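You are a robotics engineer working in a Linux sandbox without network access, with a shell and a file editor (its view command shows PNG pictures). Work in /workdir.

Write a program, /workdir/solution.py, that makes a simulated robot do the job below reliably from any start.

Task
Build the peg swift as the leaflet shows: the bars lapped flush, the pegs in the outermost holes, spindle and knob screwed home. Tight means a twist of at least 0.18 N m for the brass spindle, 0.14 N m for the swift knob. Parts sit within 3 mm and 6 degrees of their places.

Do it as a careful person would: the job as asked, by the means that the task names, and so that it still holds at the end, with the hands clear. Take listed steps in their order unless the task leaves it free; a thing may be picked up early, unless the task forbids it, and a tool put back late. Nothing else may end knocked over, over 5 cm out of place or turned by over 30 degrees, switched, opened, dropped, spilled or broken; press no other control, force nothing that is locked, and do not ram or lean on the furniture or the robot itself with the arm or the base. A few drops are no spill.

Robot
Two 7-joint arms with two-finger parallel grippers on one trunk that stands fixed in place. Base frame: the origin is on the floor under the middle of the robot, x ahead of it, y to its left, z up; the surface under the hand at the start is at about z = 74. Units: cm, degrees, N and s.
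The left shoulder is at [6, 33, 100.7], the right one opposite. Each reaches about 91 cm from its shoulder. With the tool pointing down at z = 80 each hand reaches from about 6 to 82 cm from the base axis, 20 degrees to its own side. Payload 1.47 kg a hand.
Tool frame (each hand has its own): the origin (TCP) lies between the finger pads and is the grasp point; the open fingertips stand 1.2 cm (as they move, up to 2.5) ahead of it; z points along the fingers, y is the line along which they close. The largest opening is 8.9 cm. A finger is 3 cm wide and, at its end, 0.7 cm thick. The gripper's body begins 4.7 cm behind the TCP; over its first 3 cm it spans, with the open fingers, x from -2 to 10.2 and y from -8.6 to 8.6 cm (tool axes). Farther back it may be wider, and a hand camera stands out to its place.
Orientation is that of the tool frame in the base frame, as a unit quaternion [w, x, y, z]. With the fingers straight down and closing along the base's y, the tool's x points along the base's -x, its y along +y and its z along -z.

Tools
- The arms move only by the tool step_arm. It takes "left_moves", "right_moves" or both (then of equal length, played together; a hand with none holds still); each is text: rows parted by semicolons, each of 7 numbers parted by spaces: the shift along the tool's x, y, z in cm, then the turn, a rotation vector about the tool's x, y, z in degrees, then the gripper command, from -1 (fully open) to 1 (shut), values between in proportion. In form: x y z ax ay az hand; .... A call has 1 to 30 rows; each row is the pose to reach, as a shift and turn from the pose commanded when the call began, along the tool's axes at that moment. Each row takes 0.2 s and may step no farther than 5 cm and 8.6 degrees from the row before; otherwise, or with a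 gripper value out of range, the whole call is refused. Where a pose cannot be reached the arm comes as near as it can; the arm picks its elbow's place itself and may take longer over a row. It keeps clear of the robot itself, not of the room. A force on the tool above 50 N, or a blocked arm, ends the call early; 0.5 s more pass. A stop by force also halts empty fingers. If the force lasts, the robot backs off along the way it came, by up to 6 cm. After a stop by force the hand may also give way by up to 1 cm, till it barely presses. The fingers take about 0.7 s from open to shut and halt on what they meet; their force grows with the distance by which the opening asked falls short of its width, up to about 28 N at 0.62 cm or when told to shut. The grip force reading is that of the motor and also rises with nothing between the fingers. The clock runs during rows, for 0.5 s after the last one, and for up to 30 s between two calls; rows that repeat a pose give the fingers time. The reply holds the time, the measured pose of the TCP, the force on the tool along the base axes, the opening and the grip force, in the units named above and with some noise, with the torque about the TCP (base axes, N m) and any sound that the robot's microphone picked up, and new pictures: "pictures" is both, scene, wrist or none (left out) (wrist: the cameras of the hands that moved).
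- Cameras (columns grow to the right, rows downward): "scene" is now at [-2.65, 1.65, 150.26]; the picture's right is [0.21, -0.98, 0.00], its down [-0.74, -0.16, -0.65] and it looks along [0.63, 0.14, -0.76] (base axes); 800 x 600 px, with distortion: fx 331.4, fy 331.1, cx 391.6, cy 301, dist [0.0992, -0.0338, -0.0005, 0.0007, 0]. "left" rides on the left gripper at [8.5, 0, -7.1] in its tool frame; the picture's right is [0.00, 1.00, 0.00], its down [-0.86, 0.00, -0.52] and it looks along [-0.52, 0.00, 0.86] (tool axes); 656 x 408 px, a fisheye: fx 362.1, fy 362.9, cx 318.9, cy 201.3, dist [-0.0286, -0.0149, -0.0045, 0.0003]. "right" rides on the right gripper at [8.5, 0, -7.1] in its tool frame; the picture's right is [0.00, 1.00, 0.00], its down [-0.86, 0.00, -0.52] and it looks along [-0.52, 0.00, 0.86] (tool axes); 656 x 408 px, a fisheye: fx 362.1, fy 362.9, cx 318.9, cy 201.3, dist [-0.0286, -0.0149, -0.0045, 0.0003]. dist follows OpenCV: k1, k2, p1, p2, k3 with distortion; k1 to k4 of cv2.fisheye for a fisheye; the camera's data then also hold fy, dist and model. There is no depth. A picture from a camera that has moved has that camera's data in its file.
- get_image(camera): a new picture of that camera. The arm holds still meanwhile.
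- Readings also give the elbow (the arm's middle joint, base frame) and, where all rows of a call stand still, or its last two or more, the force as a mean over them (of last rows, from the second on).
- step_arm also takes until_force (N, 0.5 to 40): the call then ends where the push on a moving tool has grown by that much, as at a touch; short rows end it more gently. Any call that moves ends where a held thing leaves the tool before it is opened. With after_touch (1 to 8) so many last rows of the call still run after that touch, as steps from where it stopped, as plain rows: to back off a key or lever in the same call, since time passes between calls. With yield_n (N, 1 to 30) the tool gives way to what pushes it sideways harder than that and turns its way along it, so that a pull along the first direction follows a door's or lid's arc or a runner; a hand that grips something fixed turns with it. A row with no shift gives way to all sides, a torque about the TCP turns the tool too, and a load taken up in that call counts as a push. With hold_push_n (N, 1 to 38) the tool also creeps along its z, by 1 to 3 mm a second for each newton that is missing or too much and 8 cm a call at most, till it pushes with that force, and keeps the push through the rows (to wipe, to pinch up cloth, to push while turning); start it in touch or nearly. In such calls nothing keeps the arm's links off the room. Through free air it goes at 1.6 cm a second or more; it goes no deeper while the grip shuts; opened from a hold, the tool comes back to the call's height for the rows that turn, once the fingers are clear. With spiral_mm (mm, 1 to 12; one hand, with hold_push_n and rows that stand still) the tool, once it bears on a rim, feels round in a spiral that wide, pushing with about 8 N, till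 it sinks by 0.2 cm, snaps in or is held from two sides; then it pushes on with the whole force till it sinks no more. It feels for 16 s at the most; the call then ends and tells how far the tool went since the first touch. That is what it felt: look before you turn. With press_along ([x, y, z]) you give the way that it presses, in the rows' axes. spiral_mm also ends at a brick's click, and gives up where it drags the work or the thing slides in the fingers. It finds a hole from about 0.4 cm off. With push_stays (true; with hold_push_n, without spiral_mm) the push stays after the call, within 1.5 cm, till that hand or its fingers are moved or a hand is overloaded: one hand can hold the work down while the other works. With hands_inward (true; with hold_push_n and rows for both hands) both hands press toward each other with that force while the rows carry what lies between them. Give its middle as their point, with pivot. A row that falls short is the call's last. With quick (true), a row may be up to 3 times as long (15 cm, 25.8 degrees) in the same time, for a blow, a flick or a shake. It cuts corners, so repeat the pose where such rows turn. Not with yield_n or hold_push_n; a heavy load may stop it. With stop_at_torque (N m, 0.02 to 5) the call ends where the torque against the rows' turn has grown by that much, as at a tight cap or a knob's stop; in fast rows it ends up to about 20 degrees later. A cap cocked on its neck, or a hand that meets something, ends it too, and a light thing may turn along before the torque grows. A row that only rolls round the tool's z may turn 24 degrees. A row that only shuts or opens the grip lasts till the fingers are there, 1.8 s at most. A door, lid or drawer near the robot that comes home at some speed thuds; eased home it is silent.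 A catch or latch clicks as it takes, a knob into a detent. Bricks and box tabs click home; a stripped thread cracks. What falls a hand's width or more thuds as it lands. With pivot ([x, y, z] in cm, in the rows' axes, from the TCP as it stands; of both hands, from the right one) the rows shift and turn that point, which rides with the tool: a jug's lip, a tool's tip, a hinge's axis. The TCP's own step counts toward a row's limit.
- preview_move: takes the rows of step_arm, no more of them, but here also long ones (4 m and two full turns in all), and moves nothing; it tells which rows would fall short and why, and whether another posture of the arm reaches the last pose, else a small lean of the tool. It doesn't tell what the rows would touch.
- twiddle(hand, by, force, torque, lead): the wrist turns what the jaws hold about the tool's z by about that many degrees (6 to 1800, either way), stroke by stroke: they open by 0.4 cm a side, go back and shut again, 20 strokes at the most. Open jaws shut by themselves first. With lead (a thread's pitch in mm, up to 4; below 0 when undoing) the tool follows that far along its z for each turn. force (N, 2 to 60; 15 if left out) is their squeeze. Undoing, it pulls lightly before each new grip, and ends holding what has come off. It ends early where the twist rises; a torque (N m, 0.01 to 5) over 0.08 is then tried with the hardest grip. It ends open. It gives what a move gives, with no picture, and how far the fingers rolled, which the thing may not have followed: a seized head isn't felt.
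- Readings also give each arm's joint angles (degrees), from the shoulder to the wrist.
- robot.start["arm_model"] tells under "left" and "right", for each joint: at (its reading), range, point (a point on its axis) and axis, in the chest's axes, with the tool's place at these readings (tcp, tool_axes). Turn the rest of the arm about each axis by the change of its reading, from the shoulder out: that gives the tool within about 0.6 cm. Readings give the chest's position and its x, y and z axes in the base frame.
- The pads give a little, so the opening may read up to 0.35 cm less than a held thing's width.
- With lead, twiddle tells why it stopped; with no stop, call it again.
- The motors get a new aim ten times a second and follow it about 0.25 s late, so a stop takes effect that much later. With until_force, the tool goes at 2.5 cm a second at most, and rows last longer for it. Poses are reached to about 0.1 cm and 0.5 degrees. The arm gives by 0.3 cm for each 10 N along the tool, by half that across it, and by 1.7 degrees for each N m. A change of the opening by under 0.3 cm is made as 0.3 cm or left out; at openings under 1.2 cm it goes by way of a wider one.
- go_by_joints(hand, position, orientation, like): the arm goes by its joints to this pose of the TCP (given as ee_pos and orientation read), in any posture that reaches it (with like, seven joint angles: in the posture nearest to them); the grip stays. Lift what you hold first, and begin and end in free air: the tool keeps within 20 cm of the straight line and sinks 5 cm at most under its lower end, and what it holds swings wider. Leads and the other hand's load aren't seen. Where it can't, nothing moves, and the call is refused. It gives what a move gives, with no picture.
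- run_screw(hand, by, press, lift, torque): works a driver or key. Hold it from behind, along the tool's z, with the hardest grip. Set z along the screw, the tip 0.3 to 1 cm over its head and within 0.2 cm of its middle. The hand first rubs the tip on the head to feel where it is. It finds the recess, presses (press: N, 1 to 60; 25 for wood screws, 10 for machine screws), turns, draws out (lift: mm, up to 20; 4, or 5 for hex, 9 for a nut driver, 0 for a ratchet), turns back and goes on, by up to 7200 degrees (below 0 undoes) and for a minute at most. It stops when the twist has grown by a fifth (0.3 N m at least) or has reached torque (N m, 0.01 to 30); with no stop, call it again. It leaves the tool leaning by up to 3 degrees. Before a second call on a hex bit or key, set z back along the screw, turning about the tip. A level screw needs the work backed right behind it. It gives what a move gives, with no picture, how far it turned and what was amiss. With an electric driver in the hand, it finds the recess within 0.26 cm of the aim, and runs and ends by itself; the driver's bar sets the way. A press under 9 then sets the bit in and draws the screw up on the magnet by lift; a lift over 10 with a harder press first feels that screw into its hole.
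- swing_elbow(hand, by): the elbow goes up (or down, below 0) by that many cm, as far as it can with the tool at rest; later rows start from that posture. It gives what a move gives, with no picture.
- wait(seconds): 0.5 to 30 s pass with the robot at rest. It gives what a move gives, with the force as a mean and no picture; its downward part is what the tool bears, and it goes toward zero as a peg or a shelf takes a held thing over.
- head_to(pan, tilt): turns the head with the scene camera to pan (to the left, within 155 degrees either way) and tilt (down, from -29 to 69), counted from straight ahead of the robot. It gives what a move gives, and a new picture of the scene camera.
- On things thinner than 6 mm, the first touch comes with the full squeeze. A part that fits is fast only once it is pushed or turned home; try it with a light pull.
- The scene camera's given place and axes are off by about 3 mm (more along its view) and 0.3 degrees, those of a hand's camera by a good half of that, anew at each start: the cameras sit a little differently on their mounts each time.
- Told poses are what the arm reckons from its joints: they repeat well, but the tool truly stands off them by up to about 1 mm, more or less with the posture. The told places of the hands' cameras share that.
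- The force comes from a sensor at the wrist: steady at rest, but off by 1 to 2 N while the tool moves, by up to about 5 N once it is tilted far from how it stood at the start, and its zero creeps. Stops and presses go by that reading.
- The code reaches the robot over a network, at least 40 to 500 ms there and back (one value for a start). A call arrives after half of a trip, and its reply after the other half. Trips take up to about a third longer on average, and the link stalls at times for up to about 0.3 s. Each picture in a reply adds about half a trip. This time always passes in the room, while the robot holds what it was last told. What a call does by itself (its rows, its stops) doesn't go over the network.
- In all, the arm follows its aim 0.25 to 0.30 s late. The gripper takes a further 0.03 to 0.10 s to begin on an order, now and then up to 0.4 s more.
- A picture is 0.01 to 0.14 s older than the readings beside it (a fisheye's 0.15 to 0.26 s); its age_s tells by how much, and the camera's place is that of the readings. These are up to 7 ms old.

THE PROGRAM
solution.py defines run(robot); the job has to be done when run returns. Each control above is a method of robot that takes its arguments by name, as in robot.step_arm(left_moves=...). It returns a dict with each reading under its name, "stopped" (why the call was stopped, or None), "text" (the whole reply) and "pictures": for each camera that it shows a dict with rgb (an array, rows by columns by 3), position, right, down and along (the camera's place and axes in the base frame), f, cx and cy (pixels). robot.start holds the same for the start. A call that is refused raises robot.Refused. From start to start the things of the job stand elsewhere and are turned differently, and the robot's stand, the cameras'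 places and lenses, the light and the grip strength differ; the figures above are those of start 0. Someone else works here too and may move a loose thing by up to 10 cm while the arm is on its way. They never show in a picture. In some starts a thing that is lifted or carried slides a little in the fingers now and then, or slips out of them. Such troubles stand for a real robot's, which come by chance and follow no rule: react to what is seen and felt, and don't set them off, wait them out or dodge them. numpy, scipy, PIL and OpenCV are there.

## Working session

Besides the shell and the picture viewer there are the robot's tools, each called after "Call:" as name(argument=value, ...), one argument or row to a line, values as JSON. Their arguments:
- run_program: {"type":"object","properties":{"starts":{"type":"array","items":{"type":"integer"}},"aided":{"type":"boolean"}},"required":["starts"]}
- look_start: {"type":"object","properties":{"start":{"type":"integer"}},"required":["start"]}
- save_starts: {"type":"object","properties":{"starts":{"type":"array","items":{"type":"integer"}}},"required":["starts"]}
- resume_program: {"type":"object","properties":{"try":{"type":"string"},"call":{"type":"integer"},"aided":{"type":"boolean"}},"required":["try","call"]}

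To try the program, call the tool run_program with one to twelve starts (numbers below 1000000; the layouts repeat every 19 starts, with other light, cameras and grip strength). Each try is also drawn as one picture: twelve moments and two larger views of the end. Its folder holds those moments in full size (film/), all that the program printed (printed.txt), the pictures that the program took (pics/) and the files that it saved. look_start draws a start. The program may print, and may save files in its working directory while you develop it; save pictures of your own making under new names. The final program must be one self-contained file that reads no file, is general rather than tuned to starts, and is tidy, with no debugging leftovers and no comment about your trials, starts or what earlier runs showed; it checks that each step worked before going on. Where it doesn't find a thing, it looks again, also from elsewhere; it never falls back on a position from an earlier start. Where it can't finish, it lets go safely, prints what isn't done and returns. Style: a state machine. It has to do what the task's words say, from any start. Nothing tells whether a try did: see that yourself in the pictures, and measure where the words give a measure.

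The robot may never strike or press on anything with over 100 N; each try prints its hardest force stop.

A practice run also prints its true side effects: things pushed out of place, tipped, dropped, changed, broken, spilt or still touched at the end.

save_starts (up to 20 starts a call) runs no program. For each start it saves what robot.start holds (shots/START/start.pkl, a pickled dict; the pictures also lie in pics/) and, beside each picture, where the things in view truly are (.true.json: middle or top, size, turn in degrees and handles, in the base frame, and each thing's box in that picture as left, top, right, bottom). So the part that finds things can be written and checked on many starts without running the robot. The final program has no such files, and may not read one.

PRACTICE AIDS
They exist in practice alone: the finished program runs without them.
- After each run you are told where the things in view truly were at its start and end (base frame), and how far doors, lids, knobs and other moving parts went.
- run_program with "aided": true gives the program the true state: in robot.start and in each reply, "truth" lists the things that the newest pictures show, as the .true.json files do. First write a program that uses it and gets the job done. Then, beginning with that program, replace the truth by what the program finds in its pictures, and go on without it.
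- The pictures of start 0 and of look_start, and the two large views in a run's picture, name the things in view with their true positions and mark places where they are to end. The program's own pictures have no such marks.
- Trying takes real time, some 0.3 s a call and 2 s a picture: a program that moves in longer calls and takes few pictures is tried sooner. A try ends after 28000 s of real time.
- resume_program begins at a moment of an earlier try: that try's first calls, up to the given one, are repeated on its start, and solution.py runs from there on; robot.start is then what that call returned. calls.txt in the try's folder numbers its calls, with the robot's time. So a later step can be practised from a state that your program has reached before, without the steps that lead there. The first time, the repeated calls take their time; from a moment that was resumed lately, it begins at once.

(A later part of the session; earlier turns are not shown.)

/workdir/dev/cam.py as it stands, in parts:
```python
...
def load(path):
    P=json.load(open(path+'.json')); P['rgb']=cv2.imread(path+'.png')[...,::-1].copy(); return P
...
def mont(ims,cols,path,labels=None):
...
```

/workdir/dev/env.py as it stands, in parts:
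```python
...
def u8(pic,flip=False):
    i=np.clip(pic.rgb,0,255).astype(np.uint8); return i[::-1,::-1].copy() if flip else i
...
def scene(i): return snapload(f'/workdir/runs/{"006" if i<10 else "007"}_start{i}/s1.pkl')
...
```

```bash
cd /workdir; cat dev/cam.py; sed -n '/^def run/,$p' solution.py | head -80; python -c "
import pickle
s=pickle.load(open('shots/0/start.pkl','rb'))
for k,v in s.items():
    if k=='pictures': print({a:list(b.keys()) for a,b in v.items()})
    else: print(k,str(v)[:700])
"; ls shots/0 shots/0/pics; ls runs/006_start1
```

```text
import numpy as np, cv2, json, pickle
def rays(P,uv):
    uv=np.asarray(uv,float).reshape(-1,1,2)
    K=np.array([[P['f'],0,P['cx']],[0,P.get('fy',P['f']),P['cy']],[0,0,1]])
    if P['model']=='fisheye': n=cv2.fisheye.undistortPoints(uv,K,np.array(P['dist'],float)).reshape(-1,2)
    else: n=cv2.undistortPoints(uv,K,np.array(P['dist'],float)).reshape(-1,2)
    return n[:,:1]*np.array(P['right'])+n[:,1:]*np.array(P['down'])+np.array(P['along'])
def onz(P,uv,z):
    r=rays(P,uv); c=np.array(P['position']); return c+r*((z-c[2])/r[:,2:])
def load(path):
    P=json.load(open(path+'.json')); P['rgb']=cv2.imread(path+'.png')[...,::-1].copy(); return P
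def tri(obs):
    A=np.zeros((3,3)); b=np.zeros(3)
    for P,uv in obs:
        r=rays(P,[uv])[0]; r/=np.linalg.norm(r); M=np.eye(3)-np.outer(r,r); A+=M; b+=M@np.array(P['position'])
    return np.linalg.solve(A,b)
def proj(P,X):
    X=np.asarray(X,float); d=X-np.array(P['position'])
    x=d@np.array(P['right']); y=d@np.array(P['down']); z=d@np.array(P['along']); k=P['dist']
    if P['model']=='fisheye':
        r=np.hypot(x,y)+1e-12; t=np.arctan2(r,z); t2=t*t
        s=t*(1+t2*(k[0]+t2*(k[1]+t2*(k[2]+t2*k[3]))))/r; u=x*s; v=y*s
    else:
        a=x/z; b=y/z; r2=a*a+b*b; s=1+r2*(k[0]+r2*(k[1]+r2*k[4]))
        u=a*s+2*k[2]*a*b+k[3]*(r2+2*a*a); v=b*s+k[2]*(r2+2*b*b)+2*k[3]*a*b
    return np.stack([P['cx']+P['f']*u,P['cy']+P.get('fy',P['f'])*v],-1)
def top(P,z,xr,yr,res,grid=0):
    xs=np.arange(xr[1],xr[0],-res); ys=np.arange(yr[1],yr[0],-res)
    X=np.stack(list(np.meshgrid(xs,ys,indexing='ij'))+[np.full((len(xs),len(ys)),float(z))],-1)
    uv=proj(P,X).astype(np.float32)
    im=cv2.remap(P['rgb'],uv[...,0],uv[...,1],cv2.INTER_CUBIC)
    if grid:
        for x in np.arange(np.ceil(xr[0]/grid)*grid,xr[1],grid):
            r=int(round((xr[1]-x)/res)); im[r:r+1,::4]=(255,255,0); cv2.putText(im,'%g'%x,(0,r),0,.4,(255,255,255))
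        for y in np.arange(np.ceil(yr[0]/grid)*grid,yr[1],grid):
            c=int(round((yr[1]-y)/res)); im[::4,c:c+1]=(255,255,0); cv2.putText(im,'%g'%y,(c,12),0,.4,(255,255,255))
    return im
def save(path,im): cv2.imwrite(path,im[...,::-1])
def pk(path): return pickle.load(open(path,'rb'))[0]
def mont(ims,cols,path,labels=None):
    h=max(i.shape[0] for i in ims); w=max(i.shape[1] for i in ims); rows=(len(ims)+cols-1)//cols
    M=np.zeros((rows*h,cols*w,3),np.uint8)
    for k,i in enumerate(ims):
        i=np.ascontiguousarray(i).copy()
        if labels: cv2.putText(i,str(labels[k]),(4,16),0,.55,(255,255,0),1)
        M[(k//cols)*h:(k//cols)*h+i.shape[0],(k%cols)*w:(k%cols)*w+i.shape[1]]=i
    save(path,M)
def run(robot):
    robot,rig,L,R=setup(robot); R.grip=1; L.grip=1
    try:
        base=np.array([60.9,5.8,73.93]); T=R.tool
        c=base+19*heading(53.8)+7.98*UP
        gbj(L,[62,30,98],tool_axes(144),[0,30,0,90,0,60,-90])
        plan(L,[(c+5*UP,tool_axes(144))],92)
        servo(L,np.zeros(3),c+2.9*UP,tool_axes(144),.1); look(L,'l0')
        servo(L,np.zeros(3),c+2.45*UP,tool_axes(144),.1); print(F(L))
        both(rig,0,.15)
        for i in range(22):
            both(rig,.07,.11)
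            if R.reading('mean force')[2]>30 or L.reading('mean force')[2]>30: break
        pic=look(R,'q0'); look(L,'l1')
        both(rig,-.9,-.9)
        R.set_grip(grip_for(4)); L.glide(L.tcp+3*UP)
        R.glide(R.tcp+5*UP); pic=look(R,'q2'); y=armyaw(pic,base)
        pg=base+19*heading(y-180)+7.98*UP; print(pg)
        p,sh=fit([pic],peg,lambda p,_:(from_rotvec([p[3],p[4],0]),p[:3]),[*pg,0,0],[.1,.1,.3,2,2],(6,3,2,2)); print(p,sh)
    finally: robot.dump()
stopped None
text clock: 0.0
left_ee_pos: [42.16, 19.12, 103.37]
left_orientation: [0.0, 0.0, 1.0, 0.0]
left_contact_force: [0.0, 0.0, 0.0]
left_moment: [0.0, 0.0, 0.0]
left_grip_width: 8.88
left_grasp_force: 0.1
left_joint angles: [38.8, -18.5, -15.4, 124.0, -5.0, 73.9, -154.5]
left_elbow: [3.41, 36.88, 130.1]
right_ee_pos: [42.47, -18.49, 107.91]
right_orientation: [0.001, 0.0, 1.0, -0.001]
right_contact_force: [0.0, 0.0, 0.0]
right_moment: [0.0, 0.0, 0.0]
right_grip_width: 8.88
right_grasp_force: 0.0
right_joint angles: [82.5, -27.6, -47.4, 114.8, -20.2, 85.0, -139.6]
right_elbow: [8.49, -43.9, 128.29]
chest position: [-0.01, -0.0, 100.7]
chest axes: [[1.0, -0.0002, 0.0], [0.0002, 1.0, 0.0], [0.0, 0.0, 1.0
clock 0.0
left_ee_pos [42.16, 19.12, 103.37]
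left_orientation [0.0, 0.0, 1.0, 0.0]
left_contact_force [0.0, 0.0, 0.0]
left_moment [0.0, 0.0, 0.0]
left_grip_width 8.88
left_grasp_force 0.1
left_joint angles [38.8, -18.5, -15.4, 124.0, -5.0, 73.9, -154.5]
left_elbow [3.41, 36.88, 130.1]
right_ee_pos [42.47, -18.49, 107.91]
right_orientation [0.001, 0.0, 1.0, -0.001]
right_contact_force [0.0, 0.0, 0.0]
right_moment [0.0, 0.0, 0.0]
right_grip_width 8.88
right_grasp_force 0.0
right_joint angles [82.5, -27.6, -47.4, 114.8, -20.2, 85.0, -139.6]
right_elbow [8.49, -43.9, 128.29]
chest position [-0.01, -0.0, 100.7]
chest axes [[1.0, -0.0002, 0.0], [0.0002, 1.0, 0.0], [0.0, 0.0, 1.0]]
head pan, tilt [12.3, 49.7]
{'scene': ['position', 'right', 'down', 'along', 'f', 'cx', 'cy', 'fy', 'dist', 'model', 'age_s', 'rgb'], 'right': ['position', 'right', 'down', 'along', 'f', 'cx', 'cy', 'fy', 'dist', 'model', 'age_s', 'rgb'], 'left': ['position', 'right', 'down', 'along', 'f', 'cx', 'cy', 'fy', 'dist', 'model', 'age_s', 'rgb']}
arm_model {'left': {'at': [38.79, -18.47, -15.37, 123.97, -5.04, 73.94, -154.46], 'range': [[-175.0, 175.0], [-116.0, 118.0], [-175.0, 175.0], [-3.0, 181.0], [-175.0, 175.0], [-95.0, 178.0], [-175.0, 175.0]], 'point': [[6.0, 33.0, 0.0], [6.0, 33.0, 0.0], [-1.24, 38.82, 27.79], [3.38, 36.89, 29.39], [35.29, 22.38, 27.34], [35.29, 22.38, 27.34], [42.15, 19.1, 17.64]], 'axis': [[0.0, 0.0, -1.0], [0.6264, 0.7795, 0.0], [0.247, -0.1985, -0.9485], [0.4081, 0.9091, -0.084], [-0.8669, 0.4147, 0.2766], [0.4316, 0.9021, 0.0004], [-0.0003, -0.0003, 1.0]], 'slides': [False, False, False, False, False, False, False], 'tcp': [42.15, 19.11, 2.66], 'tool_axes': [[-1.0, 0.0005, -0.0003], [0.0005, 1.0, 0.0003], [0.0003
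shots/0:
pics
start.pkl

shots/0/pics:
000_left.json
000_left.png
000_right.json
000_right.png
000_scene.json
000_scene.png
calls.txt
film
film.png
log.pkl
pics
printed.txt
s1.pkl
solution.py
```

```bash
cd /workdir; python - <<'E'
exec(open('/workdir/dev/env.py').read())
ims=[u8(scene(i)) for i in (0,6,8,17)]
mont(ims,2,'/tmp/a.png',['0','6','8','17'])
E
```

```text
(no output)
```

View /tmp/a.png

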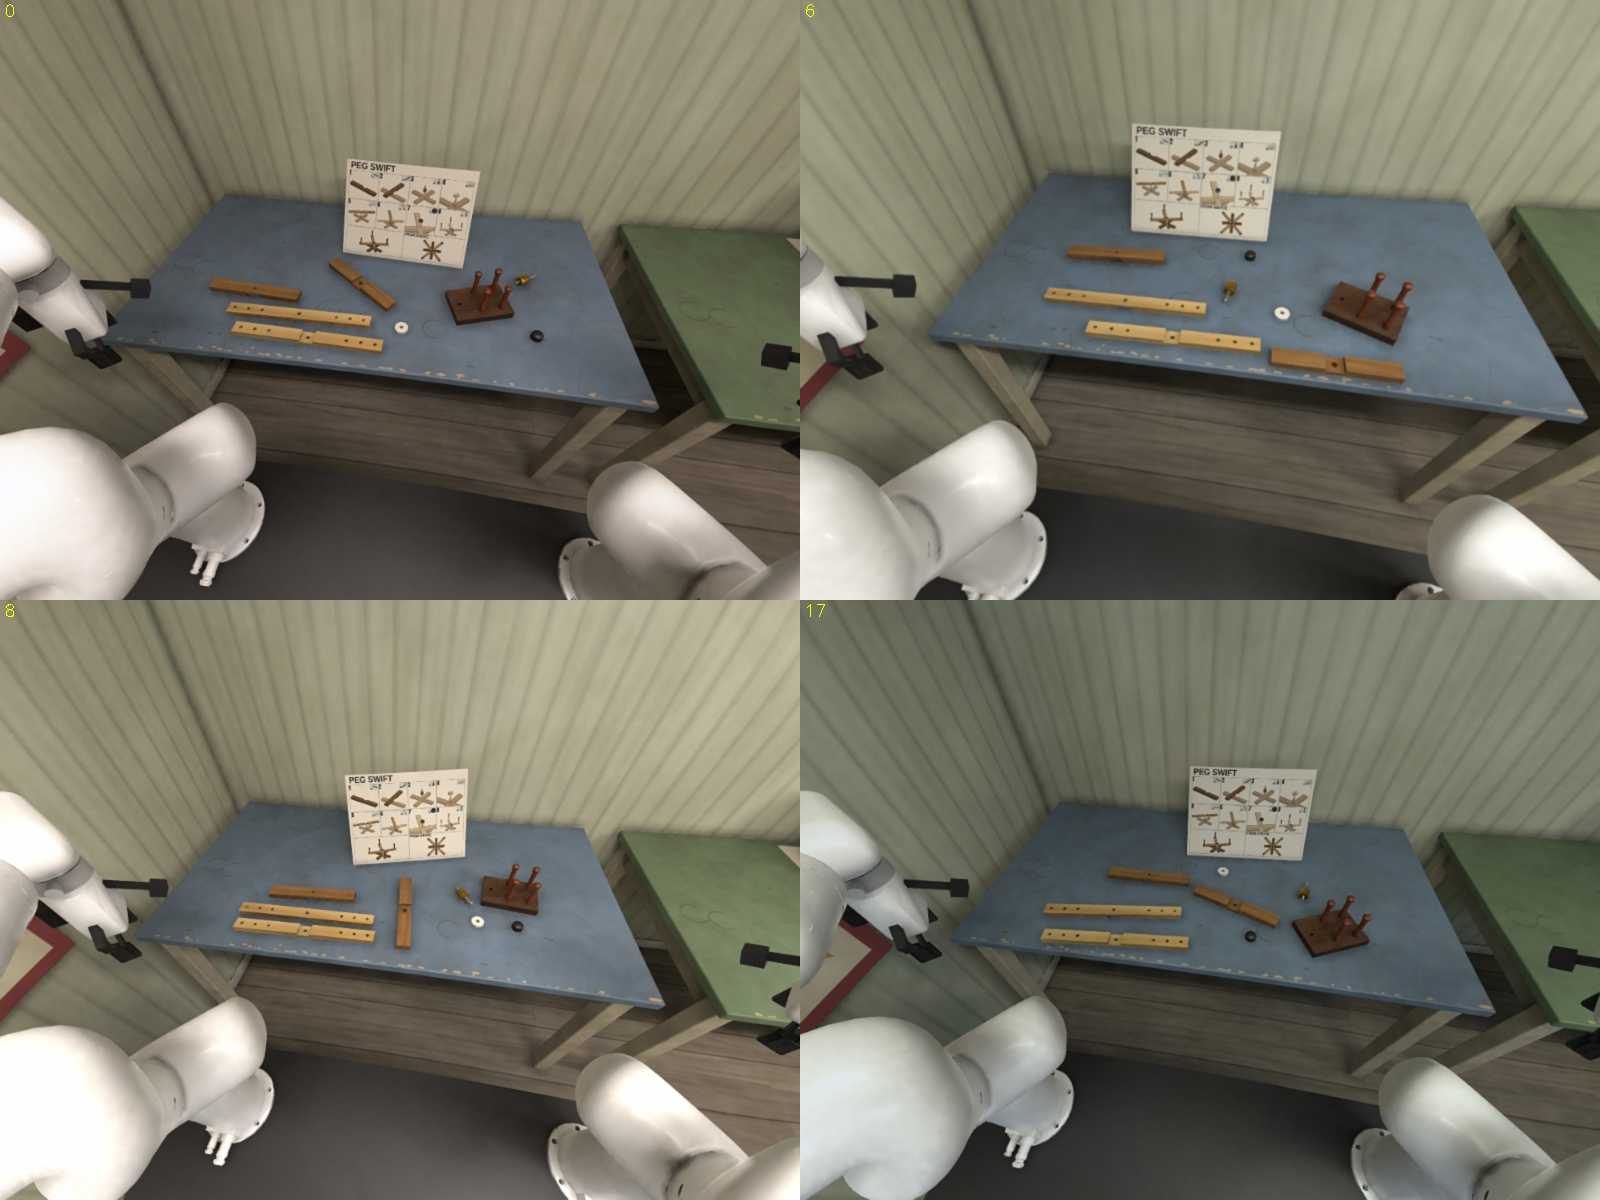

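View /workdir/start0/pics/000_scene.png

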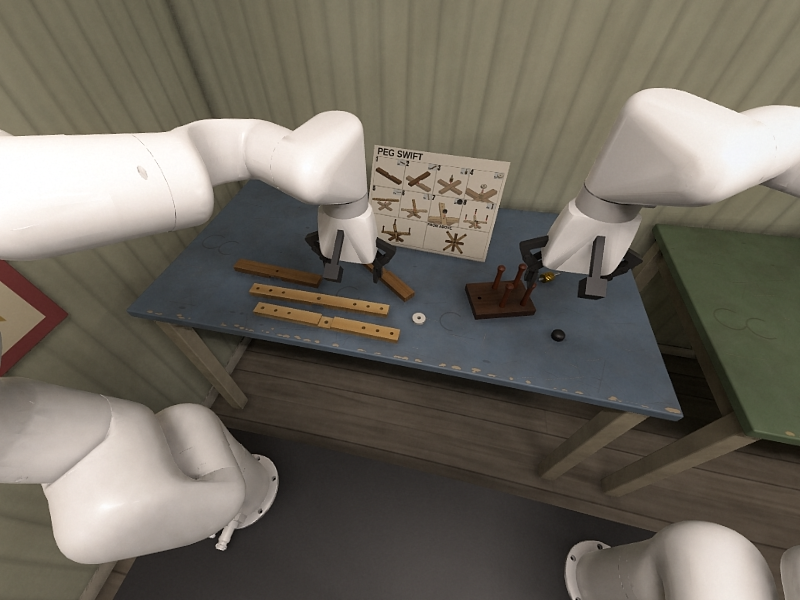

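```bash
cd /workdir; cat shots/0/pics/*.true.json 2>/dev/null | head -30; ls shots/0/pics start0 start0/pics; cat runs/006_start1/printed.txt | head -30; for d in 009 010 011 012 013 014 015 016 017; do echo == $d; sed -n '/^def run/,$p' runs/${d}_start8/solution.py | wc -l; done
```

```text
shots/0/pics:
000_left.json
000_left.png
000_right.json
000_right.png
000_scene.json
000_scene.png

start0:
pics

start0/pics:
000_left.json
000_left.png
000_right.json
000_right.png
000_scene.json
000_scene.png
left [-47.0, -34.1, -1.8, 142.1, -1.0, 72.1, -98.1] [25.92, 56.01, 99.99] 2.5 None
right [-46.9, -34.2, -1.8, 142.2, -1.0, 71.9, -98.1] [25.99, -56.04, 99.96] 5.9 None
== 009
38
== 010
27
== 011
25
== 012
25
== 013
10
== 014
14
== 015
31
== 016
16
== 017
20
```

```bash
cd /workdir; for d in 008 009 010 011 012 013 014 015 016 017; do echo == $d; sed -n '/^def run/,$p' runs/${d}_start8/solution.py; done
```

```text
== 008
def run(robot):
    robot=Logged(robot); rig=Rig(robot); L,R=rig.left,rig.right
    try:
        park(rig,L); park(rig,R)
        go(L,[52,24,95],90)
        for i,yaw in enumerate((45,135,225,300)):
            go(L,[52,24,86],yaw); snap(L,'cl%d'%i)
        for i,yaw in enumerate((270,180,90)):
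            go(L,[52,24,96],yaw); snap(L,'ch%d'%i)
        go(L,[52,24,88],135,-30); snap(L,'ct0')
        for i,(p,yaw) in enumerate((([64,37,86],90),([64,37,90],180),([64,37,86],270),([62,6,86],270),([62,6,88],180),([62,6,86],90),([62,6,86],0))):
            go(L,p,yaw); snap(L,'f%d'%i)
        go(L,[55,-3,90],90)
        for i,w in enumerate((8.9,6,4,3,1.6,0)):
            L.set_grip(grip_for(w)); print(w,L.opening); snap(L,'g%d'%i)
        go(L,[48,-3,78],90)
        s=L.glide([48,-3,74],step=.2,until_force=3); print(s,L.tcp,L.reading('contact_force')); print(rig.readings['text'])
        L.glide([48,-3,78]); 
        for w in (3,4,6,8.9):
            L.set_grip(grip_for(w))
            s=L.glide([48,-3,74],step=.15,until_force=3); print(w,L.opening,s,L.tcp,L.reading('contact_force'))
            L.glide([48,-3,77.5])
        go(L,[48,10,98],90)
        park(rig,L)
        go(R,[52,-17,97],-130)
        for i,yaw in enumerate((-30,-120,-210,-300)):
            go(R,[58,-20,88],yaw); snap(R,'r%d'%i)
        go(R,[60,-10,96],-200)
        go(R,[66,-10,86],-170,-15); snap(R,'s0')
        go(R,[68,-12,82],-160,-15); snap(R,'s1')
        go(R,[66,-10,86],-90,0); snap(R,'s2')
        go(R,[66,-10,80],-80,10); snap(R,'s3')
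        go(R,[60,-10,98],-90,0)
        go(R,[68,-28,96],-90,0); snap(R,'p0')
        go(R,[68,-28,96],-180,-10); snap(R,'p1')
        go(R,[68,-28,96],-270,0); snap(R,'p2')
    finally: robot.dump()
== 009
def run(robot):
    robot=Logged(robot); rig=Rig(robot); L,R=rig.left,rig.right
    np.set_printoptions(suppress=True,precision=3)
    try:
        park(rig,L); park(rig,R)
        go(R,[52,-10,98],-130); go(R,[50,10,92],-90)
        calib(R,LOWER_ARM,[48.7,34.5,73.95],91,[50,16,86],(-5,-90,-180,-260))
        go(R,[52,-10,98],-130);park(rig,R)
        go(L,[52,24,95],90)
        calib(L,LOWER_ARM,[48.7,34.5,73.95],91,[52,24,86],(45,135,225,300))
        go(L,[63,32,88],270)
        pos,yaw=lying([look(L)],UPPER_FOOT.outline,[63.3,36.7,73.95],93)
        L.grip=grip_for(6.2)
        R0=tool_axes(yaw+180); p=pos+4.4*heading(yaw+180)+2.85*UP
        exact(L,p+4*UP,R0); exact(L,p,R0)
        L.set_grip(1); print('open',L.opening,L.reading('grasp_force'),F(L))
        Fh,Oh=L.tool.T@turn(UP,yaw),L.tool.T@(pos-L.tcp)
        L.glide(L.tcp+8*UP); rig.call('wait',seconds=1); print('weight',L.reading('mean force'),F(L))
        Fh,Oh=held(look(L,'h0'),UPPER_FOOT.outline,Fh,Oh)
        go(L,[56,12,86],184)
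        pos,yaw=lying([look(L,'h1')],LOWER_FOOT.outline,[60.6,5.74,73.95],4.4) if 0 else ([60.6,5.74,73.95],4.4)
        go(L,[54,10,86],94); a=look(L,'h2')
        go(L,[60.3,10.1,85],94); b=look(L,'h3')
        lying([a],LOWER_FOOT.outline,pos,yaw,(6,3,2));lying([b],LOWER_FOOT.outline,pos,yaw,(6,3,2))
        pos,yaw=lying([a,b],LOWER_FOOT.outline,pos,yaw,(6,3,2))
        Fh,Oh=held(b,UPPER_FOOT.outline,Fh,Oh)
        Rt=turn(UP,yaw-90)@Fh.T; pt=pos-Rt@Oh
        exact(L,pt+2.5*UP,Rt); look(L,'h4'); print('target',pt)
        down(L,3,4); look(L,'h5')
        down(L,1,10); look(L,'h6')
        L.set_grip(grip_for(6)); L.glide(L.tcp+6*UP); c=look(L,'h7')
        lying([c],UPPER_FOOT.outline,pos,yaw+90,zs=1);lying([c],LOWER_FOOT.edges,pos,yaw,zs=1)
        L.set_grip(1); exact(L,pos+6*UP,tool_axes(yaw+90)); down(L,3,3); down(L,1,20); down(L,1,10)
        L.glide(L.tcp+4*UP); exact(L,pos+6*UP+5*heading(yaw),tool_axes(yaw+90)); down(L,3,3)
        L.glide(L.tcp+6*UP); L.set_grip(-1);c=look(L,'h8')
        lying([c],UPPER_FOOT.outline,pos,yaw+90,zs=1);lying([c],LOWER_FOOT.edges,pos,yaw,zs=1)
        go(L,[50,30,98],90); park(rig,L)
    finally: robot.dump()
== 010
def run(robot):
    robot,rig,L,R=setup(robot)
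    try:
        plan(R,[([56,0,88],tool_axes(-90))],98)
        base,byaw=lying([look(R)],cross,[60.7,5.7,73.93],3.8)
        R.grip=grip_for(5.5)
        plan(R,[([66,-14,88],tool_axes(35.4,10))],95)
        pic=look(R,'s0')
        p,sh=fit([pic],barrel,lambda p,_:(turn(UP,p[3])@turn((0,1,0),90),p[:3]),[70.27,-12.37,75.38,-144.6],[1,1,.05,10]); print(p,sh)
        c,a=p[:3],p[3]; T=tool_axes(a+180,25); S=turn(UP,a)@turn((0,1,0),90)
        g=c-T[:,2]*1.65
        servo(R,np.zeros(3),g+4*UP,T); servo(R,np.zeros(3),g,T); R.set_grip(1); print(R.opening,F(R))
        Fh,Oh=R.tool.T@S,R.tool.T@(c-R.tcp)
        R.glide(R.tcp+6*UP); look(R,'s1')
        T0=tool_axes(0,-65)
        Oh0=Oh
        p,T=plan(R,[(base+12*UP-tool_axes(y,-65)@Oh,tool_axes(y,-65)) for y in (270,285,255,300,240,180,165,150,135)],94)
        pic=look(R,'s2'); base,byaw=lying([pic],cross,base,byaw,(4,2,2))
        Fh,Oh=held(pic,barrel,Fh,Oh,sp=(.3,.1,.3,.5,1,.5))
        print('axis',R.tool@Fh[:,2])
        tip=Oh-3.1*Fh[:,2]
        servo(R,tip,base+2.5*UP,T); look(R,'s3')
        down(R,2.2,3); print('tip',R.tcp+R.tool@tip-base); look(R,'s4')
        R.set_grip(grip_for(5)); look(R,'s5'); R.glide(R.tcp-4*R.tool[:,2]+1*UP); R.glide(R.tcp+6*UP)
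        plan(R,[(base+13*UP,tool_axes(y)) for y in (-145,)],90); look(R,'s6')
        servo(R,np.zeros(3),base+5.9*UP,R.tool); look(R,'s7')
    finally: robot.dump()
== 011
def run(robot):
    robot,rig,L,R=setup(robot)
    try:
        R.grip=grip_for(5.5)
        plan(R,[([66,-14,88],tool_axes(35.4,10))],95)
        pic=look(R); base,byaw=[60.8,5.75,73.93],4
        p,sh=fit([pic],barrel,lambda p,_:(turn(UP,p[3])@turn((0,1,0),90),p[:3]),[70.27,-12.37,75.38,-144.6],[1,1,.05,10]); print(p,sh)
        c,a=p[:3],p[3]; T=tool_axes(a+180,25); S=turn(UP,a)@turn((0,1,0),90)
        g=c-T[:,2]*1.65
        servo(R,np.zeros(3),g+4*UP,T); servo(R,np.zeros(3),g,T); R.set_grip(1); print(R.opening,F(R))
        Fh,Oh=R.tool.T@S,R.tool.T@(c-R.tcp)
        R.glide(R.tcp+6*UP)
        p,T=plan(R,[(base+8.5*UP-tool_axes(y,-65)@Oh,tool_axes(y,-65)) for y in (180,165,150,135,270,285,255,300,240,)],94)
        pic=look(R,'s2'); base,byaw=lying([pic],cross,base,byaw,(4,2,2))
        Fh,Oh=held(unmask(pic),sp_held,Fh,Oh,(8,4,2,2),sp=(.3,.1,.3,.5,3,.5))
        print('axis',R.tool@Fh[:,2])
        tip=Oh-3.1*Fh[:,2]
        servo(R,tip,base+2.5*UP,T); 
        down(R,2.2,3); print('tip',R.tcp+R.tool@tip-base); look(R,'s4')
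        R.set_grip(grip_for(5)); look(R,'s5'); R.glide(R.tcp-4*R.tool[:,2]+1*UP); R.glide(R.tcp+14*UP)
        gbj(R,base+18*UP,tool_axes(-145),[0,30,35,90,-15,60,0]); 
        servo(R,np.zeros(3),base+5.9*UP,R.tool); look(R,'s7')
        tw(R,by=720,force=15,torque=.25,lead=1.25)
        pic=look(R,'s8'); lying([pic],cross,base,byaw,(8,4,2,2))
    finally: robot.dump()
== 012
def run(robot):
    robot,rig,L,R=setup(robot)
    try:
        R.grip=grip_for(5.5)
        gbj(R,[60,-14,100],tool_axes(35.4,10),[30,20,-20,95,0,46,150]); plan(R,[([66,-14,88],tool_axes(35.4,10))],95)
        pic=look(R); base,byaw=[60.8,5.75,73.93],4
        p,sh=fit([pic],barrel,lambda p,_:(turn(UP,p[3])@turn((0,1,0),90),p[:3]),[70.27,-12.37,75.38,-144.6],[1,1,.05,10]); print(p,sh)
        c,a=p[:3],p[3]; T=tool_axes(a+180,25); S=turn(UP,a)@turn((0,1,0),90)
        g=c-T[:,2]*1.65
        servo(R,np.zeros(3),g+4*UP,T); servo(R,np.zeros(3),g,T); R.set_grip(1); print(R.opening,F(R))
        Fh,Oh=R.tool.T@S,R.tool.T@(c-R.tcp)
        R.glide(R.tcp+6*UP)
        p,T=plan(R,[(base+8.5*UP-tool_axes(y,-65)@Oh,tool_axes(y,-65)) for y in (180,165,150,135,270,285,255,300,240,)],94)
        pic=look(R,'s2'); base,byaw=lying([pic],cross,base,byaw,(4,2,2))
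        Fh,Oh=held(unmask(pic),sp_held,Fh,Oh,(8,4,2,2),sp=(.3,.1,.3,.5,3,.5))
        print('axis',R.tool@Fh[:,2])
        tip=Oh-3.1*Fh[:,2]
        servo(R,tip,base+2.5*UP,T); 
        down(R,2.2,3); print('tip',R.tcp+R.tool@tip-base); look(R,'s4')
        R.set_grip(grip_for(5)); look(R,'s5'); R.glide(R.tcp-4*R.tool[:,2]+1*UP); R.glide(R.tcp+14*UP)
        gbj(R,base+18*UP,tool_axes(-145),[0,30,35,90,-15,60,0]); 
        servo(R,np.zeros(3),base+5.9*UP,R.tool); look(R,'s7')
        tw(R,by=720,force=15,torque=.25,lead=1.25)
        pic=look(R,'s8'); lying([pic],cross,base,byaw,(8,4,2,2))
    finally: robot.dump()
== 013
def run(robot):
    robot,rig,L,R=setup(robot); R.grip=grip_for(4.5)
    try:
        base,byaw=[60.73,5.74,73.93],4
        for i in range(3):
            pic=look(R,'s%d'%i); base,byaw=lying([pic],cross,base,byaw,(16,8,4,2,2)); sp_z(pic,base,3.7)
            tw(R,by=480,force=15,torque=.25,lead=1.25)
            if rig.readings.get('fingers rolled',0)<470: break
        pic=look(R,'s8'); base,byaw=lying([pic],cross,base,byaw,(16,8,4,2,2)); sp_z(pic,base,3.7)
    finally: robot.dump()
== 014
def run(robot):
    robot,rig,L,R=setup(robot); R.grip=grip_for(4.5)
    try:
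        base,byaw=[60.66,5.66,73.94],3.4
        roll(R,-200,20)
        servo(R,np.zeros(3),np.array(base)+5.4*UP,tool_axes(bearing(R.tool[:,1])-90))
        R.set_grip(1); print(F(R))
        roll(R,200,8,hold_push_n=10,stop_at_torque=.08)
        for i in range(24):
            roll(R,3,1,hold_push_n=12,stay=2)
        print(rig.readings['text'])
        R.set_grip(grip_for(4.5))
        pic=look(R,'s8'); base,byaw=lying([pic],cross,base,byaw,(16,8,4,2,2)); sp_z(pic,base,3.7)
    finally: robot.dump()
== 015
def run(robot):
    robot,rig,L,R=setup(robot); R.grip=grip_for(5.5)
    try:
        base,byaw=np.array([60.85,5.91,73.93]),2.8
        R.glide(R.tcp+14*UP)
        gbj(R,[58,-14,95],tool_axes(-90),[0,30,20,90,-15,60,-60])
        plan(R,[([60,-20,84],tool_axes(-90))],90)
        w=rnd([look(R,'w0')],washer,[59.9,-16.9,73.93])
        T=R.tool; servo(R,np.zeros(3),w+6*UP,T,.1); servo(R,np.zeros(3),w+2.6*UP,T,.1); R.set_grip(1); print(R.opening,F(R))
        Fh,Oh=R.tool.T,R.tool.T@(w-R.tcp)
        plan(R,[(base+13*UP+5*heading(-90),T)],88)
        pic=look(R,'w1'); base,byaw=lying([pic],cross,base,byaw,(4,2,2)); sp_z(pic,base,3.65)
        Fh,Oh=held(unmask(pic),washer,Fh,Oh,(6,3,2,2),(.2,.2,.1,.1,1,.1))
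        servo(R,Oh,base+9.2*UP,T); down(R,4.4,3); print('bottom',R.tcp+R.tool@Oh-base); look(R,'w2')
        R.set_grip(grip_for(5.5)); R.glide(R.tcp+8*UP); rnd([look(R,'w3')],washer,base+5.15*UP,(.1,.1,.5))
        R.glide([55,-15,98]); park(rig,R)
        gbj(L,[50,38,98],tool_axes(91),[0,20,0,110,0,60,-90])
        base,byaw=carry_arm(L,LOWER_ARM,[48.69,34.54,73.93],90.9,base,byaw,byaw+45,6.15,'a')
        base,byaw=carry_arm(L,UPPER_ARM,[54.8,35.86,73.93],90.7,base,byaw,byaw+135,6.15,'b')
        L.glide([50,25,100]); park(rig,L)
        gbj(R,[58,-30,98],tool_axes(-90),[0,30,0,90,0,60,-90])
        R.grip=grip_for(5); plan(R,[([59.6,-32,87],tool_axes(-100))],90)
        w=rnd([look(R,'k0')],knob,[59.7,-28.6,73.93])
        T=tool_axes(-110); servo(R,np.zeros(3),w+9*UP,T,.1); servo(R,np.zeros(3),w+2.7*UP,T,.1); R.set_grip(1); print(R.opening,F(R))
        Fh,Oh=R.tool.T,R.tool.T@(w-R.tcp)
        T=tool_axes(-60)
        plan(R,[(base+14*UP+5*heading(-60),T)],92)
        pic=look(R,'k1'); base,byaw=lying([pic],cross,base,byaw,(4,2,2))
        Fh,Oh=held(unmask(pic),knob,Fh,Oh,(6,3,2,2),(.2,.2,.1,.1,1,.1))
        servo(R,Oh,base+9.2*UP,T); down(R,1.4,3); print('bottom',R.tcp+R.tool@Oh-base); look(R,'k2')
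    finally: robot.dump()
== 016
def run(robot):
    robot,rig,L,R=setup(robot); R.grip=1
    try:
        base,byaw=np.array([60.80,5.9,73.93]),2.8
        print(R.tcp,R.joints,F(R))
        R.glide(R.tcp+.6*UP)
        rig.call('wait',seconds=1); print(R.reading('mean force'))
        down(R,1.6,5)
        s=R.play([R.pose]*8,hold_push_n=6); print('push',R.tcp,F(R),s); txt(rig)
        look(R,'k3')
        roll(R,-60,6,hold_push_n=6); 
        for k in range(4):
            roll(R,30,5,hold_push_n=6,stop_at_torque=.12)
        look(R,'k4')
        z=R.tcp.copy(); s=R.glide(R.tcp+.4*UP,step=.05,until_force=3); print('pull',R.tcp-z,F(R),s)
    finally: robot.dump()
== 017
def run(robot):
    robot,rig,L,R=setup(robot); R.grip=1
    try:
        base,byaw=np.array([60.85,5.88,73.93]),1
        print(R.tcp,R.joints,F(R))
        armyaw(look(R),base)
        R.set_grip(grip_for(4.6)); armyaw(look(R,'k5'),base)
        rig.call('wait',seconds=3); armyaw(look(R),base)
        for k in range(14):
            R.set_grip(grip_for(4.6))
            p=R.tcp.copy(); p[:2]=base[:2]
            y=bearing(R.tool[:,1])-90
            R.play(between(R.pose,(p,tool_axes(-20)),2,8)+[(p,tool_axes(-20))])
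            pic=look(R,'s%d'%k); armyaw(pic,base); base,byaw=lying([pic],cross,base,byaw,(6,4,2,2),zs=.01)
            w=rnd([unmask(pic)],knob,base+(R.tcp[2]-2.5-base[2])*UP,(.1,.1,.3),(6,3,2,2))
            R.set_grip(1); print(F(R))
            s=roll(R,150,5,hold_push_n=4,stop_at_torque=.12)
            if s: break
        armyaw(look(R,'k6'),base)
    finally: robot.dump()
```

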